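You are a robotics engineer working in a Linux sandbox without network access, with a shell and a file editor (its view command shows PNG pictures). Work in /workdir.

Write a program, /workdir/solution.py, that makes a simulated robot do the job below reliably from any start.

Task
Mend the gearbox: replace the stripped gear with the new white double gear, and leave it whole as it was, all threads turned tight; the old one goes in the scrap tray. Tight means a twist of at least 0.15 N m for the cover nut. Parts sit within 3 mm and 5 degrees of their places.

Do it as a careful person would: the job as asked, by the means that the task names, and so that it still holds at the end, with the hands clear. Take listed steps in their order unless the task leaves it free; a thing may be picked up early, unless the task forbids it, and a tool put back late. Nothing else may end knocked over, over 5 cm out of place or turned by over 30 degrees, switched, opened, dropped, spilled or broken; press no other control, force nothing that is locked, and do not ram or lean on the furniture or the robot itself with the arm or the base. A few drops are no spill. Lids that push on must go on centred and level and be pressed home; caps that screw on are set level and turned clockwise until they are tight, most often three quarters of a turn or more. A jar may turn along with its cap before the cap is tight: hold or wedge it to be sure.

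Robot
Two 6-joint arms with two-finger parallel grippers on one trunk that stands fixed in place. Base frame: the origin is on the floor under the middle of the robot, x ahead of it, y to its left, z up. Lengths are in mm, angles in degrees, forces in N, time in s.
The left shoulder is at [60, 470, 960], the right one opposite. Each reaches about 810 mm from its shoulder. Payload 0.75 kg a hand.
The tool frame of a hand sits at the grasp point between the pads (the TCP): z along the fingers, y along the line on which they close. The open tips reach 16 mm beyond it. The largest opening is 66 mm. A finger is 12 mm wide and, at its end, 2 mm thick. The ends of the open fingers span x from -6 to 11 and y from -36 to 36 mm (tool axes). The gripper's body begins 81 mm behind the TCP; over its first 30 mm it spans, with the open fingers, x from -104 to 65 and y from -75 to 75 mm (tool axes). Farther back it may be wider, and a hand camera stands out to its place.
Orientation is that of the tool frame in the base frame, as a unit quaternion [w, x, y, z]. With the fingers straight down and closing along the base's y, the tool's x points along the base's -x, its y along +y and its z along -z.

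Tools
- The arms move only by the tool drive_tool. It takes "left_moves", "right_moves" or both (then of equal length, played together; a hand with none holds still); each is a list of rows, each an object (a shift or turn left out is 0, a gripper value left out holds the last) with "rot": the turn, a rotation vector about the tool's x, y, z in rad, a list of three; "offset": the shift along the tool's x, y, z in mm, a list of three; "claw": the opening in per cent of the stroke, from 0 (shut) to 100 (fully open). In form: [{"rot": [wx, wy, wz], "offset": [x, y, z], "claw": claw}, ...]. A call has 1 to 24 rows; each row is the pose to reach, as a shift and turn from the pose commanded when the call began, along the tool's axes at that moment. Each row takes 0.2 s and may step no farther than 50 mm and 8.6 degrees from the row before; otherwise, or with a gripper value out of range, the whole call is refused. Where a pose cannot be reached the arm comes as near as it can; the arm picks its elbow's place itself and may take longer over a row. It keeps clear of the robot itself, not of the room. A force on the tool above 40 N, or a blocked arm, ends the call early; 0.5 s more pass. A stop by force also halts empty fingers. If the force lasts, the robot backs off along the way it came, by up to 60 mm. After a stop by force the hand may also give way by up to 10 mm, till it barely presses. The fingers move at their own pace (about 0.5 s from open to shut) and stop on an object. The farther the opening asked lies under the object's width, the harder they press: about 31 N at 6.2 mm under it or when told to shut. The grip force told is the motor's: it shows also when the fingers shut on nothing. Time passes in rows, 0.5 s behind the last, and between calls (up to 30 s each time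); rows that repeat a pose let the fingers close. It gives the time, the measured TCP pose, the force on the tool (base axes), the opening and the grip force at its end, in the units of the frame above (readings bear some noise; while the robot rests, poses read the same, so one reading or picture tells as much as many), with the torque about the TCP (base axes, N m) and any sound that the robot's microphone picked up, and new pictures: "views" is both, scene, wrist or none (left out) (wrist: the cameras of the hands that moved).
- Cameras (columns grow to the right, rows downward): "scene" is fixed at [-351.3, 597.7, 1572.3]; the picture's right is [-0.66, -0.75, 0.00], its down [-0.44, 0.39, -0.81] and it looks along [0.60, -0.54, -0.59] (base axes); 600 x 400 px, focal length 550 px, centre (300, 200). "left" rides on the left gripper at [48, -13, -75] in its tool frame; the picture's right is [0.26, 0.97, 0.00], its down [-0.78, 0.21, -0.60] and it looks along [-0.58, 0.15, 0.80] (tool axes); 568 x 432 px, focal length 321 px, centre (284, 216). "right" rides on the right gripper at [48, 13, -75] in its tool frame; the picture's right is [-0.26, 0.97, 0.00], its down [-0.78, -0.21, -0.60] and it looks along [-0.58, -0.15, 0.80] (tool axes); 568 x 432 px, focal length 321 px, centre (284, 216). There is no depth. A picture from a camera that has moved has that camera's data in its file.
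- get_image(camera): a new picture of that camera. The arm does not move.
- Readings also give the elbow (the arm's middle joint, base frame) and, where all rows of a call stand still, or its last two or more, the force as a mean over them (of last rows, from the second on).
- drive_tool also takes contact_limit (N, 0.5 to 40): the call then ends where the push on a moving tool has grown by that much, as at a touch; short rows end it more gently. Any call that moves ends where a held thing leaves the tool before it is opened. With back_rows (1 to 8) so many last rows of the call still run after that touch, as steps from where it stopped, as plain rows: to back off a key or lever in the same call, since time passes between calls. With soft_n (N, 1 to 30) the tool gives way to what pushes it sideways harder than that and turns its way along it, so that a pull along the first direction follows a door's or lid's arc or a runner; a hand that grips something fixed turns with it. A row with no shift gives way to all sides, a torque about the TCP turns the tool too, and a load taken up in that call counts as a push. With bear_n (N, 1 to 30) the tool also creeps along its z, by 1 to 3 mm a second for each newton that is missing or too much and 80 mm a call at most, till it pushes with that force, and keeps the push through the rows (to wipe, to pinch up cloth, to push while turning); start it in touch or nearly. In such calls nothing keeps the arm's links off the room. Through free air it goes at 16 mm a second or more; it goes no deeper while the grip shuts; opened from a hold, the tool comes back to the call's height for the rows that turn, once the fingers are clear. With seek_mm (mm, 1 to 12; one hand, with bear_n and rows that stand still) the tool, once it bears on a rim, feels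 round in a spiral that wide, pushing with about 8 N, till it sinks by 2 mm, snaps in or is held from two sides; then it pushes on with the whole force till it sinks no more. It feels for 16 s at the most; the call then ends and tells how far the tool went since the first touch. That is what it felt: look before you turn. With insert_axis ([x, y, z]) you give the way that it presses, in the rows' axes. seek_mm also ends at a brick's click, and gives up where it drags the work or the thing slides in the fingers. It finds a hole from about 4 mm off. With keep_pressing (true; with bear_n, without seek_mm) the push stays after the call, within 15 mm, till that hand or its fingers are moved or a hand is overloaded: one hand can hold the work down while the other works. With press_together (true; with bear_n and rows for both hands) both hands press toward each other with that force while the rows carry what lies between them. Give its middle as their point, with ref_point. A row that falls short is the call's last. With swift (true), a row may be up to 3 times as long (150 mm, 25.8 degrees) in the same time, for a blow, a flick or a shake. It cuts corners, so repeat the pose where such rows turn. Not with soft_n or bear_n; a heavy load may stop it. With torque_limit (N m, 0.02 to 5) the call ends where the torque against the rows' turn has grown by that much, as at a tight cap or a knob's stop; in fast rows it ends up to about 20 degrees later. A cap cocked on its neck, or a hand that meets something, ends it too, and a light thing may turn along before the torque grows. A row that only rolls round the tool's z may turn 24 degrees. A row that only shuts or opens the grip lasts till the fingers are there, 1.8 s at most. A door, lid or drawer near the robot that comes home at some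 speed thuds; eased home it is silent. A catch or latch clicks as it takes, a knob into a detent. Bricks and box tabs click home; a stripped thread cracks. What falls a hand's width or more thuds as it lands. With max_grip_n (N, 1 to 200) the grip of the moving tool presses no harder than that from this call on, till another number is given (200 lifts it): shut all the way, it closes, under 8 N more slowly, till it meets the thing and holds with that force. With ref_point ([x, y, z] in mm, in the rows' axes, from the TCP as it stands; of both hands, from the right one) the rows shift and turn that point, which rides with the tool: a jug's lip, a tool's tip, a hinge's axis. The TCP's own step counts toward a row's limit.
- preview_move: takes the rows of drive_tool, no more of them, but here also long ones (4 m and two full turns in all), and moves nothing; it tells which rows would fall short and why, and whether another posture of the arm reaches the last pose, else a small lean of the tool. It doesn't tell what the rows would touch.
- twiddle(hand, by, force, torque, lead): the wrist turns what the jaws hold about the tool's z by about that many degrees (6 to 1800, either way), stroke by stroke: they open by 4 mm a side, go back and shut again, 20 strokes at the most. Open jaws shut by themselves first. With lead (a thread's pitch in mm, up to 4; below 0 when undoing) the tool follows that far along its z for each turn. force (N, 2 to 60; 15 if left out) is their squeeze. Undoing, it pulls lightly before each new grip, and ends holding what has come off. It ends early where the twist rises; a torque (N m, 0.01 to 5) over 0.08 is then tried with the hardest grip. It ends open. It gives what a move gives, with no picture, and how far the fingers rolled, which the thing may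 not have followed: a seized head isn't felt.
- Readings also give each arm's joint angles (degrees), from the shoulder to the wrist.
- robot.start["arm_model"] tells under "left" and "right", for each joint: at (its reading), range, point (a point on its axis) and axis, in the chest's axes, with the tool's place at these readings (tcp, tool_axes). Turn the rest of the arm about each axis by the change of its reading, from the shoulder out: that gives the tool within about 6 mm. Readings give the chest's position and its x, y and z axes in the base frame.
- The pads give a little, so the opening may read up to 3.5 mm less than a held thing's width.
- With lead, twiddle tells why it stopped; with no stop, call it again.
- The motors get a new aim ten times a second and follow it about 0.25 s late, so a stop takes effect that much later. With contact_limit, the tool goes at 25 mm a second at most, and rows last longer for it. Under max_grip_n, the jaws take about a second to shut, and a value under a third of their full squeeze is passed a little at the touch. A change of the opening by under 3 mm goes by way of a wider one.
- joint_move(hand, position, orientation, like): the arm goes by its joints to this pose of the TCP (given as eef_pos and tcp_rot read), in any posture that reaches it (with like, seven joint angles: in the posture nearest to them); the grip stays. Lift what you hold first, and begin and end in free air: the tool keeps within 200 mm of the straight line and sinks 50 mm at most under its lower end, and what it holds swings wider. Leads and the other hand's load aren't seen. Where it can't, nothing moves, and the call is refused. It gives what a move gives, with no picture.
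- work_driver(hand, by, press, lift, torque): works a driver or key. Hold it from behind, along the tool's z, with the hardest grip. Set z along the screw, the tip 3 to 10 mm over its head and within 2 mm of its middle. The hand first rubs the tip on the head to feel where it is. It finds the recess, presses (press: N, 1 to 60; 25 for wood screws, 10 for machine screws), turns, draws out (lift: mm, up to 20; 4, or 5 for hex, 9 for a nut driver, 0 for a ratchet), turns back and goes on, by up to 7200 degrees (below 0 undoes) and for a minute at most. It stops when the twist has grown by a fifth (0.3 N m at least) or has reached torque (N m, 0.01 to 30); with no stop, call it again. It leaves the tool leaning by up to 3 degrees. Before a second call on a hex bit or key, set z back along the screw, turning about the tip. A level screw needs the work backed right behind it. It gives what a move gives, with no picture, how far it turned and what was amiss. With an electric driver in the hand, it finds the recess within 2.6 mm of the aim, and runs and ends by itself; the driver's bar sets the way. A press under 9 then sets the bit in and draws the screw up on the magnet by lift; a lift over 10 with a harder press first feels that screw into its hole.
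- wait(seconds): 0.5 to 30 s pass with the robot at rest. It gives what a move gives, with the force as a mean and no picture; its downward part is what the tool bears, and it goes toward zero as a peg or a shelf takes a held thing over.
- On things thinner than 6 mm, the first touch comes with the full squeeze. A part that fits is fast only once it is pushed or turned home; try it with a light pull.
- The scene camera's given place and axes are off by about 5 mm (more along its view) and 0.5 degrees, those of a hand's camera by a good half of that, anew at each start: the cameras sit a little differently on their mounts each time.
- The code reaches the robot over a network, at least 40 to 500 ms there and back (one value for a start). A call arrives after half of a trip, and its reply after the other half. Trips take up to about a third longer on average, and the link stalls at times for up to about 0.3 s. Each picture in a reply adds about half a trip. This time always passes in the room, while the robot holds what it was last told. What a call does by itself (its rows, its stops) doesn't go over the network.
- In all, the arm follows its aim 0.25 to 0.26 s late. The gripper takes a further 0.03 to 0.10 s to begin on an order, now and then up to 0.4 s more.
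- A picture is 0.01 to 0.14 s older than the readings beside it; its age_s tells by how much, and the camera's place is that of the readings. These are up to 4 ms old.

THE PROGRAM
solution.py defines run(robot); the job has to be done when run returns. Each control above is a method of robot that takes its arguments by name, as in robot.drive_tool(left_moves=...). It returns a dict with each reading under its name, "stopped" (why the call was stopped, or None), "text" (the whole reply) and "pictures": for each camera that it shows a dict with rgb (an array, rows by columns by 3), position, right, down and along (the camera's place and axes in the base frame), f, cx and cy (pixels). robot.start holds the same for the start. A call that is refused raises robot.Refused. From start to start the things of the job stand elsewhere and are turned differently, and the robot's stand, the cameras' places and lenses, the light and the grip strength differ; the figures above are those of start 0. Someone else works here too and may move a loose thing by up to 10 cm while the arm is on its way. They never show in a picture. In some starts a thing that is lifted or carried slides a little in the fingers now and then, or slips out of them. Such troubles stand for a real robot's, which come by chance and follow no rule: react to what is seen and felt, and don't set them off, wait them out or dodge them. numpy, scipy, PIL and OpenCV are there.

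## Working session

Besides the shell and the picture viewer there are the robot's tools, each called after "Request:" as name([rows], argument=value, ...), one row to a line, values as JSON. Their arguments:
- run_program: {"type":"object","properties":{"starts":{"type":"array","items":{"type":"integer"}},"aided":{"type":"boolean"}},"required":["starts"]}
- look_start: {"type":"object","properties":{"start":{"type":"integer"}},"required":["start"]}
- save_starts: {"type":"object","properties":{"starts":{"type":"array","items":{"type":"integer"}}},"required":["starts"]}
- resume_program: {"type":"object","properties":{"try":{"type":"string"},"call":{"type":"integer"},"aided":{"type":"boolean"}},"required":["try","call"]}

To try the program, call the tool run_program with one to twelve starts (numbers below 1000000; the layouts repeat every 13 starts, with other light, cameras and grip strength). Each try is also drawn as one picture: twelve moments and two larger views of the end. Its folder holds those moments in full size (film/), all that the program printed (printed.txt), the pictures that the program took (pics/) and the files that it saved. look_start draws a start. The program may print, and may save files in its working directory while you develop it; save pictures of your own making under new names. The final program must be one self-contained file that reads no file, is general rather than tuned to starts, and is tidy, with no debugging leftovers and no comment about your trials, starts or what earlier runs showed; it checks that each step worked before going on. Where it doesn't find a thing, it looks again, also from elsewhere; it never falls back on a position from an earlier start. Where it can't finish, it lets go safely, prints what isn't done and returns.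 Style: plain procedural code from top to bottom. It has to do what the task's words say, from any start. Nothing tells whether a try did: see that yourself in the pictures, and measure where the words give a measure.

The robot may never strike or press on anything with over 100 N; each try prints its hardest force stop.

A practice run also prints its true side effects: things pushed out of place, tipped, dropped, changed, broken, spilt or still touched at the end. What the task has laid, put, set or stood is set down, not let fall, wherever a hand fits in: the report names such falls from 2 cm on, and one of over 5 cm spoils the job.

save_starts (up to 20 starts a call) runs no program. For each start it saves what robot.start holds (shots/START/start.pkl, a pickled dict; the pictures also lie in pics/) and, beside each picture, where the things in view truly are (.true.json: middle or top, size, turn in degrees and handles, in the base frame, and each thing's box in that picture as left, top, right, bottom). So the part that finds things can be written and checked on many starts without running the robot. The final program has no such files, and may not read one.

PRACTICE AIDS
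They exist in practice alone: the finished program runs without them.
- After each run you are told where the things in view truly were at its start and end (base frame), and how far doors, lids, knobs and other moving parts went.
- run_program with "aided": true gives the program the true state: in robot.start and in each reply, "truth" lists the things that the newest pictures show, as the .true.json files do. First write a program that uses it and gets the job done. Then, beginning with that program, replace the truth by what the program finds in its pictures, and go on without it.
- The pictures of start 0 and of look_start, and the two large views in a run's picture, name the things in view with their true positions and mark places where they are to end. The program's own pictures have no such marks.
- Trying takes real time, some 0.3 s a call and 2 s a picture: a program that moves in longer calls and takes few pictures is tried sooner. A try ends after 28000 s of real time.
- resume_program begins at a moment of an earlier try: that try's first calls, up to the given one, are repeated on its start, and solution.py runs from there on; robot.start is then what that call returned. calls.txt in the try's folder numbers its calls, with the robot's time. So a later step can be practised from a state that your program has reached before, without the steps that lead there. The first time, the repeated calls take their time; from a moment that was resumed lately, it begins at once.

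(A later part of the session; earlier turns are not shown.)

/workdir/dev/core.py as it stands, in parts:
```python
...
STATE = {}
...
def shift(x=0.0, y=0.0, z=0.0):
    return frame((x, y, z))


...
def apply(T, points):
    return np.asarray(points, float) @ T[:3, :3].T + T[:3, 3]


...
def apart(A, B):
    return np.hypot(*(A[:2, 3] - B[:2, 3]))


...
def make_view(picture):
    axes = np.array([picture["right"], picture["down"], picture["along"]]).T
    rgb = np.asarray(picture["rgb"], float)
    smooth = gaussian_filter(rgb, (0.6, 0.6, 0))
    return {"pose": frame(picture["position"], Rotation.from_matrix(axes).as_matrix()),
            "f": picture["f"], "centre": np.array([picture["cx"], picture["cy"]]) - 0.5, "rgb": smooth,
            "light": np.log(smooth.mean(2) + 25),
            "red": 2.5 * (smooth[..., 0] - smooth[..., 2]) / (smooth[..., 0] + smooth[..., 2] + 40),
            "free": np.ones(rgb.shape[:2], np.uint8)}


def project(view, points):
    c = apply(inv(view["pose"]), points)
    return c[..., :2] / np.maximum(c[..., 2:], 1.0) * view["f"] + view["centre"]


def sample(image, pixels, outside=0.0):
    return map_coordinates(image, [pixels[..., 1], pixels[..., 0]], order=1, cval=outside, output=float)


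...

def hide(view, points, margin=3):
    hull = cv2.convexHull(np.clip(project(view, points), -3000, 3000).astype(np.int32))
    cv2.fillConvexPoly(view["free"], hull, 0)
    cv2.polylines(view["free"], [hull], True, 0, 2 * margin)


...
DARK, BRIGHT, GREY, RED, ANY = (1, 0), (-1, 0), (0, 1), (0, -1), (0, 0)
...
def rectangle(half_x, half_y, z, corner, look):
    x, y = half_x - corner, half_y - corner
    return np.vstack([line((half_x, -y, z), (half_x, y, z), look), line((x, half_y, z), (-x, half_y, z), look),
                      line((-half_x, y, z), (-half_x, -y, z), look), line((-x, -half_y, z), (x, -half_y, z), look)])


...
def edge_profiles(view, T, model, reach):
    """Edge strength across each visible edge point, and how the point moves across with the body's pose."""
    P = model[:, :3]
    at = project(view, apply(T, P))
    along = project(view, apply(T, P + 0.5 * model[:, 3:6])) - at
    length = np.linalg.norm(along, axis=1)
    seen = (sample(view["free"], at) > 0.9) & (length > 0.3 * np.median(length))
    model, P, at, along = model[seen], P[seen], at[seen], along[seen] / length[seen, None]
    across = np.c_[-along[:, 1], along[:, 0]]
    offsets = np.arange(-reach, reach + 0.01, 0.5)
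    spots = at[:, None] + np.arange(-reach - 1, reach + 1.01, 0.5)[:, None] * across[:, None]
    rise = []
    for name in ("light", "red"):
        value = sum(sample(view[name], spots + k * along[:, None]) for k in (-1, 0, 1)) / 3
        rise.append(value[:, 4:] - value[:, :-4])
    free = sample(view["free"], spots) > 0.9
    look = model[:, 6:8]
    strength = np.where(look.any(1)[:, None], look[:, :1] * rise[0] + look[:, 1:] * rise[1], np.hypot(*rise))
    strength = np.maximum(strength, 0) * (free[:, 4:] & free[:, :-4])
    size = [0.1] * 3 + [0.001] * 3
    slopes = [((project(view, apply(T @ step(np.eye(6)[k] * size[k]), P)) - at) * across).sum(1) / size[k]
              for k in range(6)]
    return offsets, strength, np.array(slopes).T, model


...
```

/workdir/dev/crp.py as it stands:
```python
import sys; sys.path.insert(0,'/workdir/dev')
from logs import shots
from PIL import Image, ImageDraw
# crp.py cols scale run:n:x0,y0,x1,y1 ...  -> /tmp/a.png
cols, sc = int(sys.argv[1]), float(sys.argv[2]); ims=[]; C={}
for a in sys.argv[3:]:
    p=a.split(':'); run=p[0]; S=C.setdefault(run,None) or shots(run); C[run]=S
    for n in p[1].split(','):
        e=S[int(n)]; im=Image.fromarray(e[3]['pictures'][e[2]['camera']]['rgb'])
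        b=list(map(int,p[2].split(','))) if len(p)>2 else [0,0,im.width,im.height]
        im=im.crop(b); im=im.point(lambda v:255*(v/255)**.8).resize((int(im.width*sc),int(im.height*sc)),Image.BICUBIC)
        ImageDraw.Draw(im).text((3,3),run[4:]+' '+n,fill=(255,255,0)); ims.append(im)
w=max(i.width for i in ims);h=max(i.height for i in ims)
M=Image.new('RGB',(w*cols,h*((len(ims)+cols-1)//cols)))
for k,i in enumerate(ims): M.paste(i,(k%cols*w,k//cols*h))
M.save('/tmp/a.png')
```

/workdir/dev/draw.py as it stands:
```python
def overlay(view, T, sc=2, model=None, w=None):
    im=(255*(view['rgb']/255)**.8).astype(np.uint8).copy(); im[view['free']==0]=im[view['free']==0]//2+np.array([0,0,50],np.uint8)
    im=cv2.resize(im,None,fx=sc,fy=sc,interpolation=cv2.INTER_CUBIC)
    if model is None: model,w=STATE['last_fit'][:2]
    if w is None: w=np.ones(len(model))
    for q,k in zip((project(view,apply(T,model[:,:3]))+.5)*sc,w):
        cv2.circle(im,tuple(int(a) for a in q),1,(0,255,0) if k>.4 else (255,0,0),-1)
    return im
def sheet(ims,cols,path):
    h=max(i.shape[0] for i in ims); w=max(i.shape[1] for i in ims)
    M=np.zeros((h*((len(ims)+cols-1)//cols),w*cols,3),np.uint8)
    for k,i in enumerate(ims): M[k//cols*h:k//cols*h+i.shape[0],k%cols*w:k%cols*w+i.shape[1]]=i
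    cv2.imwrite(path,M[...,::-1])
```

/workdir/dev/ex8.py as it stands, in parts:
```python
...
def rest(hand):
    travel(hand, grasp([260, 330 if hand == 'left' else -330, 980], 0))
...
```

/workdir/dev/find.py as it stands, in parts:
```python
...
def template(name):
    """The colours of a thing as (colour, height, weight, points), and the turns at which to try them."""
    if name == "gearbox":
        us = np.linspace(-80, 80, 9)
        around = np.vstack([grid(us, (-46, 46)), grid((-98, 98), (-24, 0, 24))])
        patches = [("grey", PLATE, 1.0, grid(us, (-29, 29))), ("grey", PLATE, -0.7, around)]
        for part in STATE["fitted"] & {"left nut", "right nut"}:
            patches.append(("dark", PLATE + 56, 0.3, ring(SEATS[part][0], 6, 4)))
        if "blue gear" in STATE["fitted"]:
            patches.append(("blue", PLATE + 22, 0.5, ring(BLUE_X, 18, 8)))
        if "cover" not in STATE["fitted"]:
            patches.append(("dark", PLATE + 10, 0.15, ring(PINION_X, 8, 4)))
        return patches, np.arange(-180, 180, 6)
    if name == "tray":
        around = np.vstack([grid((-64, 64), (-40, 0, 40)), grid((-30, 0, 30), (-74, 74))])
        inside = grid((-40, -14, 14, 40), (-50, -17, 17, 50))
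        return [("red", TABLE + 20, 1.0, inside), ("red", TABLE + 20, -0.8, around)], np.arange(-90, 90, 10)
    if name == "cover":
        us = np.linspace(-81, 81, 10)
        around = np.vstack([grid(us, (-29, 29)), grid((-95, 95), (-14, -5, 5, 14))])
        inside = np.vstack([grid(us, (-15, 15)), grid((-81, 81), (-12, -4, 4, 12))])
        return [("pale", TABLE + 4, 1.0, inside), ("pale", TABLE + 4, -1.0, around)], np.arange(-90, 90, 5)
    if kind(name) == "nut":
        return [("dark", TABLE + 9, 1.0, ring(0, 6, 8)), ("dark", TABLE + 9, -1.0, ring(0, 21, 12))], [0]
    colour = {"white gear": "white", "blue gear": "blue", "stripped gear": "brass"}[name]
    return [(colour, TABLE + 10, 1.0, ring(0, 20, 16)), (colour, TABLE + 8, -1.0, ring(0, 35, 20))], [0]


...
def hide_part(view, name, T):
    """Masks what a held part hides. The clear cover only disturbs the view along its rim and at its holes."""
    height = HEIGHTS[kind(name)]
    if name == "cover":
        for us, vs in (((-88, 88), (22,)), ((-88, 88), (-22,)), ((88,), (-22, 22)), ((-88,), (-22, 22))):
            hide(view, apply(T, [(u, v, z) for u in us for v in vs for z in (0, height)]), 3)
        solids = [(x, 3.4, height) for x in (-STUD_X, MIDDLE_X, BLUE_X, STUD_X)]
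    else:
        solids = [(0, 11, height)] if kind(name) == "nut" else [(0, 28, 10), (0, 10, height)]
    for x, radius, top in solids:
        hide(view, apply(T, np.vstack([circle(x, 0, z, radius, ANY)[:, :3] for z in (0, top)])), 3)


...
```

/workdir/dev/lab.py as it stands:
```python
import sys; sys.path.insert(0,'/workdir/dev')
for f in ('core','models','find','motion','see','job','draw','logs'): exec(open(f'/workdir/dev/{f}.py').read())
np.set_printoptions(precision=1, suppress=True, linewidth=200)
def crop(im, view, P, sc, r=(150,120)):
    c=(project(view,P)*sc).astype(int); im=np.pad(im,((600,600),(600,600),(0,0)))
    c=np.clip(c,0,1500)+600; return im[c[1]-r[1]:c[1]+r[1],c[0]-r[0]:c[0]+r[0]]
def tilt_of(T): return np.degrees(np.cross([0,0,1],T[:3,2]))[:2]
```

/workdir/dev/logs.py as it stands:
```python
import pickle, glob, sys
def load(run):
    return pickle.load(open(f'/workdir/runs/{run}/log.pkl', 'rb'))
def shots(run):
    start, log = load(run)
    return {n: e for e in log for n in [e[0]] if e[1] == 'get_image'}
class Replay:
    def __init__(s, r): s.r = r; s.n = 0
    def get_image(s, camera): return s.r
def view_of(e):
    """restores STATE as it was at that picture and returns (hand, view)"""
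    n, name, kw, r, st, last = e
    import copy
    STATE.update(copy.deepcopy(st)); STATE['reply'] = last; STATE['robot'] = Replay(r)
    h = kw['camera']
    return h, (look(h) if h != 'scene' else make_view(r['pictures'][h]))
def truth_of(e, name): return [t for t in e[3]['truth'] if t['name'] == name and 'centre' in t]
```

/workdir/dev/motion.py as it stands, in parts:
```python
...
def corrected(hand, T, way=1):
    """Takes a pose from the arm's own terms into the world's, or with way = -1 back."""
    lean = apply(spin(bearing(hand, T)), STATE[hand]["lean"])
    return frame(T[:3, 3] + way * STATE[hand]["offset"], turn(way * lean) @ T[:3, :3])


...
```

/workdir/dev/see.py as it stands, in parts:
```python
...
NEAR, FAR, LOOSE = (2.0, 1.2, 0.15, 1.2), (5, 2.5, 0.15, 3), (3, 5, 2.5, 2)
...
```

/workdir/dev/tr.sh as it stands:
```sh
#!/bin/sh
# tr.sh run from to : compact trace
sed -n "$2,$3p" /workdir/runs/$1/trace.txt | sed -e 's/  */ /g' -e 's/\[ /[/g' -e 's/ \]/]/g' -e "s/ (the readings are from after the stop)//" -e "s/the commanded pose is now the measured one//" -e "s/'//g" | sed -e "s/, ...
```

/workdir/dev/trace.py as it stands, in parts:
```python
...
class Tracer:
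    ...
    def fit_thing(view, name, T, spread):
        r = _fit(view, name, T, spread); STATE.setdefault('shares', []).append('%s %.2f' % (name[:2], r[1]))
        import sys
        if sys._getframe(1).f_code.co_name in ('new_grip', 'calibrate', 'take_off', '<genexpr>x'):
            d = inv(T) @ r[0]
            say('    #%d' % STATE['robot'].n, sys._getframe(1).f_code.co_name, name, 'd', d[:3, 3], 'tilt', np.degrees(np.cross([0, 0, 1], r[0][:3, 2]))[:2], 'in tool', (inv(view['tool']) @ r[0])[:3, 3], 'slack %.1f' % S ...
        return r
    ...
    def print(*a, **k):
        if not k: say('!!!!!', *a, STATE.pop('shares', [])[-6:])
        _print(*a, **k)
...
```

```bash
cd /workdir && a=$(grep -n "#155" runs/016_start23/trace.txt | head -1 | cut -d: -f1); dev/tr.sh 016_start23 $a $((a+10)) 150;  python dev/crp.py 3 0.85 016_start23:141,155,164 016_start17:316 016_start21:310,322
```

```text
 #155 new_grip right nut d [0.1 -0.2 0.5] tilt [0.1 -0.] in tool [-1.4 0.2 18.8] slack 6.0 [ri 0.76] T(463 -70 823 y86 t0) B(425 -5 769 y-60 t0)
156 t=261 r nudge<settle [465.7 -73.4 833.2] off [0.5 0.4 -5.9] F [1.2, 1.5, -0.7] 0.01 w 32.7 0.1 roll 164.2 
157 t=262 r nudge<settle [464. -76.4 832.] off [-0.5 -1.2 -7.] F [-2.3, -2.4, -1.2] -0.02 w 32.7 0.1 roll 164.2 
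158 t=264 r lift<lower [464.4 -76. 855.9] off [-2.1 -2.8 -21.8] F [0.6, -0.4, -3.7] 0.02 w 32.7 0.0 roll 164.3 
159 t=265 r lower<settle [464.8 -75.1 834.7] off [1.5 -0.1 7.2] F [-1.9, -1.3, 2.0] 0.01 w 32.7 0.1 roll 164.0 
160 t=266 r relax<settle [464.2 -75.4 833.7] off [-1. -2.4 -6.6] F [-1.3, -2.4, -1.2] 0.04 w 32.7 0.1 roll 164.1 
 settled True [-1.4 -2.2 0.8] -> [0.8 0.6 1.] slant 0.1 swing 0.1
161 t=268 r set_claw<shut_on [464.6 -75.7 833.8] off [-0.6 -2.7 -6.5] F [-2.4, -2.9, -0.1] 0.0 w 20.8 28.2 roll 164.1 
162 t=271 r unscrew<take_off [465.8 -74.6 835.7] off [0.6 -1.6 -4.6] F [2.6, 2.5, 0.2] -0.02 w 20.8 28.6 roll -164.6 
163 t=274 r new_grip<unscrew [466.3 -74. 836.8] off [1.1 -1. -3.5] F [2.7, 2.8, 0.5] -0.02 w 32.7 0.0 roll -1.2 [heard: thud]
 #164 new_grip right nut d [1.9 1.7 -0.1] tilt [-0. -0.] in tool [-0.7 -1.6 22.] slack 6.0 [ri 0.14] T(515 -62 727 y23 t0) B(424 -5 769 y-60 t0)Traceback (most recent call last):
  File "/workdir/dev/crp.py", line 9, in <module>
    e=S[int(n)]; im=Image.fromarray(e[3]['pictures'][e[2]['camera']]['rgb'])
      ~^^^^^^^^
KeyError: 316
```

View /tmp/a.png

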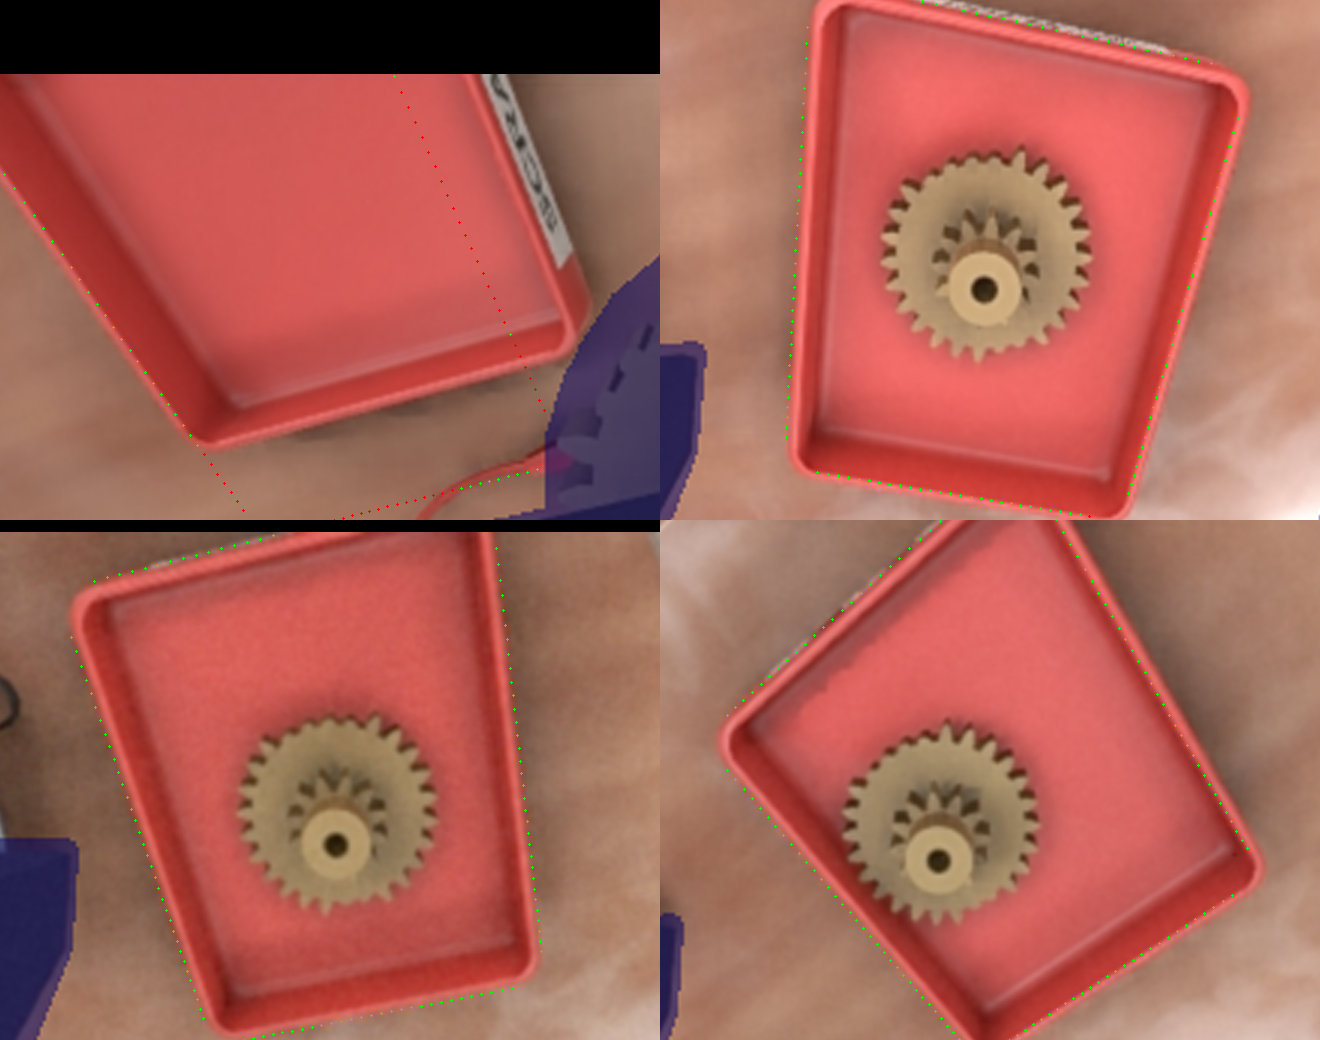

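```bash
cd /workdir && cat > /tmp/t6.py <<'E'
exec(open('/workdir/dev/lab.py').read())
ims=[]
for run,ns in (('016_start17',(312,317)),('016_start21',(308,310))):
    S=shots(run)
    for n in ns:
        h,v=view_of(S[n]); P=STATE['where']['gearbox']
        T,sh=fit_thing(v,'gearbox',P,NEAR); m,w,sl=STATE['last_fit']; t=sl[:,:2]**2
        print(n,round(sh,2),round(w.mean(),2),w@t/t.sum(0),len(w),T[:3,3]); ims.append(overlay(v,T,1.4)[:400])
sheet(ims,2,'/tmp/a.png')
E
python /tmp/t6.py
```

```text
312 0.5 0.5 [0.6 0.5] 191 [297.2 197.9 764.6]
317 0.39 0.39 [0.4 0.4] 176 [296.  197.6 764.8]
308 0.46 0.46 [0.4 0.5] 196 [416.3 -31.1 764.2]
310 0.4 0.4 [0.3 0.4] 188 [416.4 -30.7 763.8]
```

View /tmp/a.png

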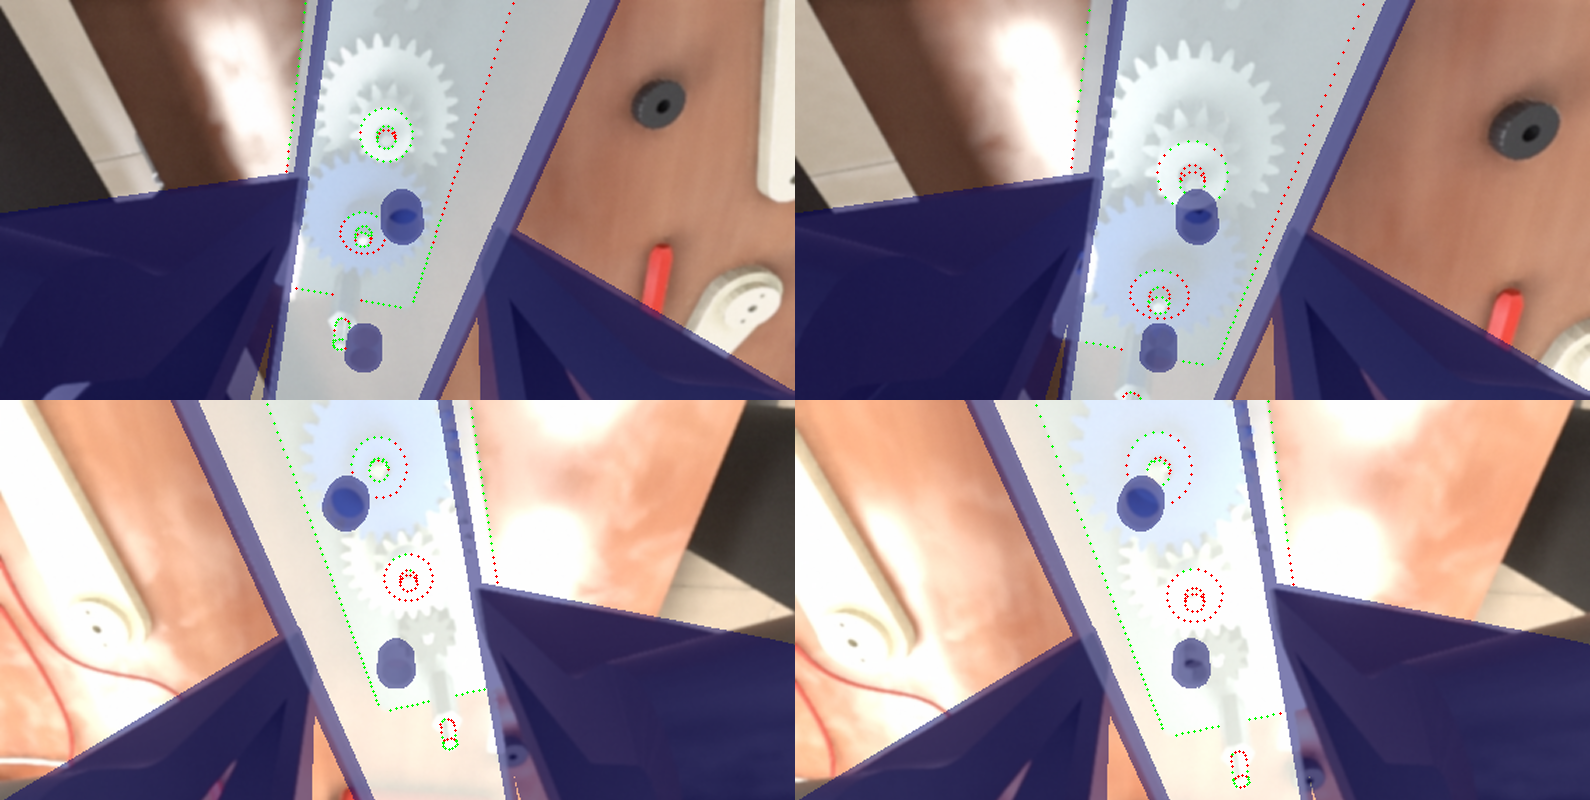

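```bash
cd /workdir && cat > dev/sub.py <<'E'
def sub(p,pairs):
    p='/workdir/dev/'+p; s=open(p).read()
    for a,b in pairs:
        assert s.count(a)==1,(p,a,s.count(a))
        s=s.replace(a,b)
    open(p,'w').write(s)
E
python - <<'E'
import sys; sys.path.insert(0,'/workdir/dev')
from sub import sub
sub('core.py',[
('''            "free": np.ones(rgb.shape[:2], np.uint8)}''','''            "free": np.ones(rgb.shape[:2], np.uint8), "haze": np.ones(rgb.shape[:2], np.float32)}'''),
('''def hide(view, points, margin=3):
    hull = cv2.convexHull(np.clip(project(view, points), -3000, 3000).astype(np.int32))
''','''def hull_of(view, points):
    return cv2.convexHull(np.clip(project(view, points), -3000, 3000).astype(np.int32))


def hide(view, points, margin=3):
    hull = hull_of(view, points)
'''),
('''    strength = np.maximum(strength, 0) * (free[:, 4:] & free[:, :-4])
''','''    strength = np.maximum(strength, 0) * (free[:, 4:] & free[:, :-4]) * sample(view["haze"], spots[:, 2:-2])
''')])
sub('find.py',[
('''    """Masks what a held part hides. The clear cover only disturbs the view along its rim and at its holes."""''','''    """Masks what a held part hides. The milky cover does so only at its rim and holes, and dims the rest."""'''),
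('''    if name == "cover":
        for us, vs in''','''    if name == "cover":
        cv2.fillConvexPoly(view["haze"], hull_of(view, apply(T, rectangle(88, 22, 4, 0, ANY)[:, :3])), HAZE)
        for us, vs in''')])
E
cat > /tmp/t7.py <<'E'
exec(open('/workdir/dev/lab.py').read())
import glob
E=[]
for run in ('016_start17','016_start21','016_start19','016_start20','016_start22','016_start24','016_start25','016_start27','016_start31'):
    S=shots(run)
    ns=[n for n,e in S.items() if e[2]['camera']!='scene' and e[4][e[2]['camera']]['holds']=='cover' and 'white gear' in e[4]['fitted'] and apart(corrected.__globals__['read_pose'](e[5],e[2]['camera']),e[4]['where']['gearbox'])<30]
    E+=[(run,S[n]) for n in ns[:5]]
    del S
for HAZE in (1.,2.5,4.):
    rng=np.random.default_rng(1); R=[];W=[];D=[]
    for run,e in E:
        h,v=view_of(e); P=STATE['where']['gearbox']
        T,sh=fit_thing(v,'gearbox',P,FAR); R.append(sh); D.append(T[:3,3])
        a=rng.uniform(0,6.28); r=rng.uniform(15,50); Q=shift(r*np.cos(a),r*np.sin(a))@T; T2,s2=fit_thing(v,'gearbox',Q,FAR); W.append(s2 if apart(T,T2)>3 else 0)
    if HAZE==1: D0=np.array(D)
    print(HAZE,len(R),'right',np.sort(R)[:10].round(2).tolist(),np.median(R),'wrong',np.sort(W)[-6:].round(2).tolist(),'shift',np.abs(np.array(D)-D0).max(0))
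E
python /tmp/t7.py
```

```text
1.0 39 right [0.18, 0.37, 0.39, 0.39, 0.4, 0.45, 0.46, 0.46, 0.47, 0.47] 0.5331164744786324 wrong [0.24, 0.24, 0.24, 0.26, 0.31, 0.41] shift [0. 0. 0.]
2.5 39 right [0.3, 0.36, 0.58, 0.62, 0.63, 0.65, 0.65, 0.66, 0.66, 0.67] 0.7255325458305883 wrong [0.39, 0.4, 0.42, 0.46, 0.46, 0.54] shift [ 4.1 10.7  0.7]
4.0 39 right [0.41, 0.48, 0.64, 0.68, 0.69, 0.7, 0.7, 0.7, 0.71, 0.72] 0.7747249599278955 wrong [0.44, 0.45, 0.51, 0.52, 0.55, 0.6] shift [ 4.  10.7  0.7]
```

```bash
cd /workdir && sed -i 's/ANY)\[:, :3\])), HAZE)/ANY)[:, :3])), 2.5)/' dev/find.py && grep -n "!!!" runs/016_start{19,24,31}/trace.txt | cut -c1-120; a=$(grep -n "!!!" runs/016_start19/trace.txt | head -1 | cut -d: -f1); dev/tr.sh 016_start19 $((a-9)) $((a)) 170 | grep "#"; a=$(grep -n "!!!" runs/016_start24/trace.txt | head -1 | cut -d: -f1); dev/tr.sh 016_start24 $((a-9)) $((a+6)) 190;  a=$(grep -n "did not go on" runs/016_start31/trace.txt | head -1 | cut -d: -f1); dev/tr.sh 016_start31 $((a-22)) $((a+16)) 230
```

```text
runs/016_start19/trace.txt:124:!!!!! Once more: the gearbox is not where it was []
runs/016_start24/trace.txt:275:!!!!! Once more: the stripped gear does not stand in the tray ['st 0.78']
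runs/016_start31/trace.txt:263:!!!!! Once more: the white gear is not where it was []
runs/016_start31/trace.txt:296:!!!!! Once more: the white gear did not go on []
runs/016_start31/trace.txt:319:!!!!! Once more: the white gear slipped out of the hand []
 #107 left nut [300.7 310.7 718.8] -34.0 [le 0.88, le 0.82] T(300 311 727 y54 t0) 
 #113 gearbox [405.1 44.9 765.5] -64.8 [ge 0.20, ge 0.13] T(404 47 769 y-63 t0) 
243 t=337 l lift<take_off [372.2 -118.5 863.8] off [-4.9 2.7 -28.5] F [-1.1, 0.6, -3.8] -0.05 w 16.4 32.5 roll 0.7 
 #244 take_off gearbox d [4.4 2.1 -3.7] tilt [0.1 -0.3] in tool [41.3 -4.9 94.5] slack 0.0 [st 0.72, ge 0.82] T(367 -124 769 y-112 t0) 
 #244 gearbox [369.1 -123. 764.6] -111.9 [ge 0.79] T(367 -124 769 y-112 t0) grip [19.6 0.2 38.5] rel [0.5 0.9 55.3] tilt [-0. -0.5] H(372 -122 839 y-114 t0)
245 t=341 l travel<view_from_above [607.2 206. 894.] off [-1.6 -4.4 6.9] F [2.2, -0.5, 2.0] -0.03 w 16.4 33.1 roll 13.2 
 #246 tray [593.5 76. 724.] 37.1 [st 0.74, tr 0.96] T(591 72 734 y-144 t0) grip [19.6 0.2 38.8] H(604 207 868 y-89 t11)
247 t=343 l travel<scrap [593.1 77. 808.1] off [-1.9 -3.2 7.5] F [2.7, -1.3, 1.1] -0.02 w 16.4 33.4 roll 0.4 
249 t=345 l touch_down<scrap [589.2 79.4 781.3] off [0. 0. 0.] F [-6.1, 4.8, -0.4] 0.04 w 16.4 33.6 roll 0.4 stopped in row 6 (left hand): the force on the tool changed by as much as was ask
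250 t=346 l touch_down<scrap [590.7 78.1 781.2] off [0. 0. 0.] F [6.3, -5.7, -0.4] 0.02 w 16.4 33.8 roll 0.8 stopped in row 4 (left hand): the force on the tool changed by as much as was ask
251 t=348 l lift<scrap [592.1 77.1 815.1] off [-3.8 2.8 -21.7] F [-1.3, 0.9, -3.0] 0.01 w 16.4 32.9 roll 0.8 
!!!!! Once more: the stripped gear does not stand in the tray [st 0.78]
252 t=351 l travel<view_from_above [599.7 216.5 886.7] off [0.4 -0.7 3.4] F [6.5, -3.5, 1.6] -0.04 w 16.4 33.4 roll 14.2 
 #253 tray [593.8 75.9 724.] 37.1 [st 0.75, tr 0.77] T(591 72 734 y-144 t0) grip [19.7 -0. 38.7] H(596 218 860 y-89 t11)
254 t=354 l travel<scrap [595.9 74.1 816.7] off [2.4 -2.4 12.6] F [-1.9, 0.8, 1.2] 0.0 w 16.4 33.3 roll 0.5 
256 t=357 l touch_down<scrap [595. 74.2 767.1] off [0. 0. 0.] F [4.6, -5.0, 1.3] -0.03 w 16.4 33.0 roll 0.8 stopped in row 13 (left hand): the force on the tool changed by as much as was ask
257 t=357 l relax<let_go [593.5 75.1 767.1] off [-2.1 1.3 -2.4] F [-3.0, 2.4, 2.1] 0.01 w 16.4 33.6 roll 0.9 
258 t=359 l set_claw<let_go [593.8 75.1 767.3] off [-1.8 1.3 -2.2] F [3.2, -2.0, 0.6] 0.02 w 32.4 0.0 roll 0.9 
 #248 gearbox [407.5 16. 765.4] -110.4 [wh 0.87, ge 0.82] T(408 11 769 y-109 t0) grip [9.3 -0.1 41.1] rel [1.7 2.6 88.1] tilt [0.3 0.2] H(413 16 871 y170 t0)
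249 t=363 r lower<come_down [413.3 23.3 874.1] off [0.4 -2. 5.6] F [1.5, 2.7, 3.0] -0.03 w 16.9 32.9 roll 42.8 
 #250 gearbox [406.9 15.9 765.4] -110.4 [wh 0.90, ge 0.80] T(408 11 769 y-109 t0) grip [9.3 -0.1 41.2] rel [-1.6 1. 66.] tilt [0.1 0.4] H(412 19 849 y169 t0)
251 t=364 r lower<come_down [411.7 22.7 854.6] off [0.1 -1.7 6.3] F [2.2, 2.8, 1.8] 0.02 w 16.9 33.0 roll 43.0 
252 t=365 r relax<come_down [410.3 23. 853.8] off [-2.6 -3.3 -8.2] F [-0.9, -0.4, -0.9] -0.01 w 16.9 32.9 roll 43.2 
 #253 gearbox [406.9 15.6 765.4] -110.4 [wh 0.88, ge 0.83] T(408 11 769 y-109 t0) grip [9.3 -0.1 41.2] rel [-0.2 -1.9 45.7] tilt [0. -0.1] H(409 18 829 y169 t0)
254 t=366 r nudge<settle [412.1 22.5 854.1] off [-2.6 -2.9 -8.1] F [-3.9, -5.4, -0.8] 0.0 w 16.9 33.2 roll 43.2 
 settled True [1.7 -1. 0.2] -> [-0.1 -0.5 -0.1] slant 0.6 swing 0.1
255 t=367 r put_on<refit [411.9 22.7 853.9] off [-1.3 -0.7 6.] F [0.6, 0.7, 1.8] -0.04 w 16.9 32.7 roll 43.2 
256 t=371 r press_on<put_on [414.1 24.2 848.8] off [0.9 0.8 10.8] F [4.0, 4.1, 7.7] 0.0 w 16.9 33.2 roll 43.2 
 #257 gearbox [406.9 15.9 765.4] -110.4 [wh 0.88, ge 0.82] T(408 11 769 y-109 t0) grip [11.4 -0. 40.2] rel [-1.4 -0. 41.3] tilt [-2.7 -1.9] H(412 19 824 y169 t4)
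258 t=375 r press_on<put_on [412.8 22.9 837.2] off [0. 0. 0.] F [1.5, 4.2, 4.1] 0.02 w 16.9 32.9 roll 43.2 stopped in row 3 (right hand): it sank and bears again, or is held from two sides [the right tool went since the first touc
 #259 gearbox [406.6 15.9 765.7] -110.5 [wh 0.88, ge 0.84] T(408 11 769 y-109 t0) grip [11.5 -0. 40.1] rel [0.6 -0.7 29.5] tilt [-3. -2.6] H(411 18 813 y169 t4)
260 t=380 r press_on<put_on [413. 23.3 828.] off [0.2 0.4 10.8] F [2.4, 3.0, 5.1] -0.04 w 16.9 32.8 roll 43.5 
 #261 gearbox [406.7 15.8 765.4] -110.4 [wh 0.89, ge 0.85] T(408 12 769 y-109 t0) grip [11.5 -0.1 38.5] rel [0.4 -0.8 22.2] tilt [-1.1 -1.7] H(410 17 805 y165 t2)
262 t=384 r press_on<put_on [414.3 23.4 817.5] off [1.5 0.5 10.8] F [0.8, 0.7, 5.9] -0.02 w 16.6 32.8 roll 43.8 
 #263 gearbox [406.7 16.1 765.7] -110.5 [wh 0.90, ge 0.85] T(408 12 769 y-109 t0) grip [12.3 0.2 37.9] rel [-0. -0.5 11.8] tilt [0.1 0.6] H(410 17 795 y155 t0)
264 t=389 r press_on<put_on [415.8 23.5 817.3] off [3. 0.6 10.8] F [0.3, -0.8, 6.8] -0.07 w 16.4 33.1 roll 44.4 
 #265 gearbox [406.6 16.1 765.6] -110.5 [wh 0.88, ge 0.83] T(408 12 769 y-109 t0) grip [13.8 0.4 37.7] rel [-0.2 -0.4 11.7] tilt [0.1 1.1] H(410 17 795 y144 t1)
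266 t=392 r lift<put_on [417. 25.9 879.7] off [-0.3 -3.4 -16.7] F [-1.4, -2.2, -3.6] 0.02 w 16.4 32.5 roll 42.6 
267 t=395 r travel<view_from_above [474.7 -104.2 955.6] off [0.5 0.1 -9.2] F [11.6, 9.7, 2.8] 0.01 w 16.4 33.4 roll -13.8 
 #268 gearbox [412.4 15.9 764.7] -110.6 [ge 0.30, ge 0.36] T(408 12 769 y-109 t0) grip [13.9 0.1 37.8] rel [107.6 96.8 151.8] tilt [-2.9 -4.9] H(470 -115 934 y-175 t5)
!!!!! Once more: the white gear did not go on []
269 t=398 r travel<come_down [418.9 22.6 920.7] off [-0.5 -1.8 18.8] F [1.6, 1.0, 1.9] 0.04 w 16.4 33.1 roll 21.5 
 #270 gearbox [407.4 16.6 765.6] -110.4 [wh 0.89, ge 0.81] T(408 12 769 y-109 t0) grip [13.9 0.1 38.] rel [1.5 5.4 114.6] tilt [1.6 2.1] H(415 15 897 y165 t3)
271 t=399 r lower<come_down [417.3 26.4 865.1] off [0.9 -2.3 14.2] F [-7.8, -11.5, -1.1] -0.01 w 16.4 32.9 roll 21.7 
 #272 gearbox [406.4 15.9 766.] -110.7 [wh 0.88, ge 0.95] T(408 12 769 y-109 t0) grip [13.9 0.1 38.] rel [-0.5 2.2 58.9] tilt [0.3 -0.9] H(413 17 842 y165 t1)
273 t=400 r lower<come_down [415.5 29.1 847.1] off [1.5 0.7 9.1] F [6.8, 8.6, 6.7] -0.02 w 16.4 33.7 roll 21.5 
274 t=401 r relax<come_down [415.6 29.2 847.2] off [0.6 -0.6 0.5] F [8.1, 12.3, 3.4] 0.01 w 16.4 33.3 roll 21.5 
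 #275 gearbox [406.3 15.9 766.2] -110.7 [wh 0.84, ge 0.93] T(408 12 769 y-109 t0) grip [14.6 0.1 37.7] rel [-2.5 -1. 40.9] tilt [-0.9 -1.] H(411 20 824 y165 t1)
276 t=403 r lift<lower [415.1 28.9 875.9] off [-1.6 -3.2 -15.1] F [-0.9, -1.9, -3.8] 0.0 w 16.4 32.9 roll 21.5 
277 t=404 r lower<settle [415.7 29.1 847.1] off [1.8 0.8 8.8] F [8.2, 10.2, 6.3] 0.02 w 16.4 32.9 roll 21.6 
278 t=405 r relax<settle [415.6 28.8 847.2] off [0.8 -0.8 0.5] F [7.0, 10.3, 2.3] -0.02 w 16.4 32.8 roll 21.6 
279 t=407 r lift<lower [415.6 29. 873.1] off [-0.9 -3. -17.8] F [0.0, 0.6, -2.8] 0.02 w 16.4 33.0 roll 21.5 
280 t=408 r lower<settle [416.1 30.4 855.7] off [2.2 2.1 17.4] F [1.0, 1.3, 1.7] -0.02 w 16.4 33.1 roll 21.8 
281 t=409 r relax<settle [414.4 28.1 849.3] off [-1. -2.3 -2.8] F [5.4, 8.1, -0.3] 0.0 w 16.4 33.0 roll 21.8 
282 t=411 r lift<lower [414. 27.8 868.9] off [-2.4 -4. -18.7] F [-1.5, -0.8, -3.3] 0.02 w 16.4 33.2 roll 21.7 
283 t=412 r lower<settle [414.7 26.6 853.5] off [2.1 2.7 18.5] F [2.1, 2.2, 3.0] -0.02 w 16.4 32.8 roll 21.7 
284 t=413 r relax<settle [414.7 26.1 851.6] off [0.5 0. 2.8] F [-3.1, -3.5, -0.9] -0.03 w 16.4 32.8 roll 21.7 
```

```bash
cd /workdir && a=$(grep -n "white gear slipped" runs/016_start31/trace.txt | head -1 | cut -d: -f1); dev/tr.sh 016_start31 $((a-3)) $((a+8)) 230;  dev/tr.sh 016_start19 20 124 300 | grep -E "#" | sed -e 's/.*#\([0-9]*\).*\([BT]([^)]*)\)[^(]*$/\1 \2/' | tr '\n' ' '; echo; for r in 17 19 20 21 22 24 25 27 31; do echo -n "$r: "; awk '/===== refit/{printf " | %s", $3} /press_on</{printf " p"} /lift<lower/{printf "L"} /nudge</{printf "n"} /=====  *refit (right|left)/{}' runs/016_start$r/trace.txt | cut -c1-330; echo; done
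```

```text
 #287 gearbox [406.3 16. 766.4] -110.7 [wh 0.88, ge 0.91] T(408 12 769 y-109 t0) grip [17. 0.1 37.2] rel [0.4 -0.6 29.2] tilt [-2.3 -3.3] H(411 18 813 y165 t4)
288 t=423 r press_on<put_on [416. 27.1 817.6] off [3.6 3.5 23.1] F [3.4, 5.1, 9.5] -0.05 w 15.9 33.1 roll 23.1 
 #289 gearbox [406.5 16.1 766.1] -110.5 [wh 0.85, ge 0.86] T(408 12 769 y-109 t0) grip [16.2 0.4 37.5] rel [-0.1 -0.5 11.2] tilt [0. 1.] H(410 17 795 y160 t1)
!!!!! Once more: the white gear slipped out of the hand []
----- recover white gear [413.7 25.1 720.]
291 t=429 r lift<recover [418.9 25.8 825.1] off [-3.8 -6.4 -23.9] F [-1.4, -0.5, -3.1] -0.03 w 0.0 25.9 roll 22.7 
292 t=431 r travel<view_from_above [395.6 7.1 843.8] off [-0.5 2.8 11.] F [1.6, 2.0, 1.9] -0.03 w 66.0 0.1 roll 0.8 
 #293 gearbox [405.1 13.1 764.9] -110.6 [ge 0.77] T(406 9 769 y-109 t0) 
 fitted [white gear] {left nut: 6.0, right nut: 6.0} [wh 0.90, wh 0.90, wh 0.42, wh 0.29, wh 0.29, wh 0.22, wh 0.23, wh 0.25, wh 0.23, wh 0.22, wh 0.25]
 truth frame 406 9 769 y-109 t0; inion 420 51 772 y-64 t0; gear 408 15 783 y147 t0; gear 399 -232 732 y-128 t0; cover 368 377 724 y-78 t0; r nut 347 176 727 y12 t0; r nut 333 -174 727 y-4 t0; gear 468 197 741 y-91 t0; tray 464 198
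 truth frame 406 9 769 y-109 t0; inion 420 51 772 y-64 t0; gear 408 15 783 y147 t0; gear 399 -232 732 y-128 t0; cover 368 377 724 y-78 t0; r nut 347 176 727 y12 t0; r nut 333 -174 727 y-4 t0; gear 468 197 741 y-91 t0; tray 464 198
===== refit blue gear
20 T(379 215 734 y-77 t0) 22 T(390 20 769 y-84 t0) 24 T(390 20 769 y-84 t0) 27 T(390 20 769 y-84 t0) 29 B(390 20 769 y-84 t0) 42 B(391 22 769 y-82 t0) 48 B(391 25 769 y-80 t0) 53 B(392 26 769 y-79 t0) 63 B(394 31 769 y-75 t0) 70 B(395 33 769 y-73 t0) 78 B(397 37 769 y-71 t0) 88 B(403 45 769 y-65 t0) 95 B(404 47 769 y-63 t0) 100 T(404 47 769 y-63 t0) 107 T(300 311 727 y54 t0) 113 T(404 47 769 y-63 t0) 
17: nnnnnnnnnnnnLnnnnnnnnnnnnnnLLnnnnnLnnnnnL | whitenn p p | bluennnnnL p p | cover

19: LnnnnnnLnnnnnnnnnnLnnnnnLnLLnnnnnnLnnnnnLnLnn | white p p p | blueLnLn p p | covernnLn p | rightnLnnnnn pLLLLLnLnnnLLnnn | leftnn pnnnLLnnnnnnnnLLnnn

20: LLnnLnnnnnnnnLnnLLnn | whitennn p p | bluennnnn p p | cover p | rightnnnn pnnnnnnLnn | leftn pnnLnnnLLnnnnnnnn

21: nnLnnnnnLnnnnnnLnnnLn | whitenLn p | bluenLn p p | coverL

22: nnnnnLnnnnnnnLnnnnnnnnnnnLnnnnnLnnn | whitennLn p p p p | bluenn p p p p p | coverLnLn p | rightnnLn pnnnLLnnnnn | leftnn pnnnLnnnnLnnnnnn

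24: LnnnnnnLLnnnnnLnnnLnnnnnnnnnnnnLnnn | whiteLnnn p p | bluen p p | covern p | right pnnnnnLnnnnnnLnnn | leftn pnnnnnnLnnnnLnn

25: nnnLnnnnnnnLnnnnnLLnnnnLLnnLnnnnnnnLnnn | whitenLLLn p p | blueLnn p p p p | covernn p | right pnLnnnnnnnnLnnnnnn | leftnn p p p pLLnnnLnnnnnLnnnnL

27: LnnnnnLnLLnnnnn | whiteLnnn p p p | blueLn p | covern p | rightnn pnnnnnnLLnn | leftLn pnnnnLnnnn

31: LnnnnnLnnnnnnnnLnnLnnnnLnnnn | whiten p p p p pLLL p p | blueL p p | covern p p | rightnnnnnn p pnnLnnnnnLnnnnn | leftnLn pLnnnnnn
```

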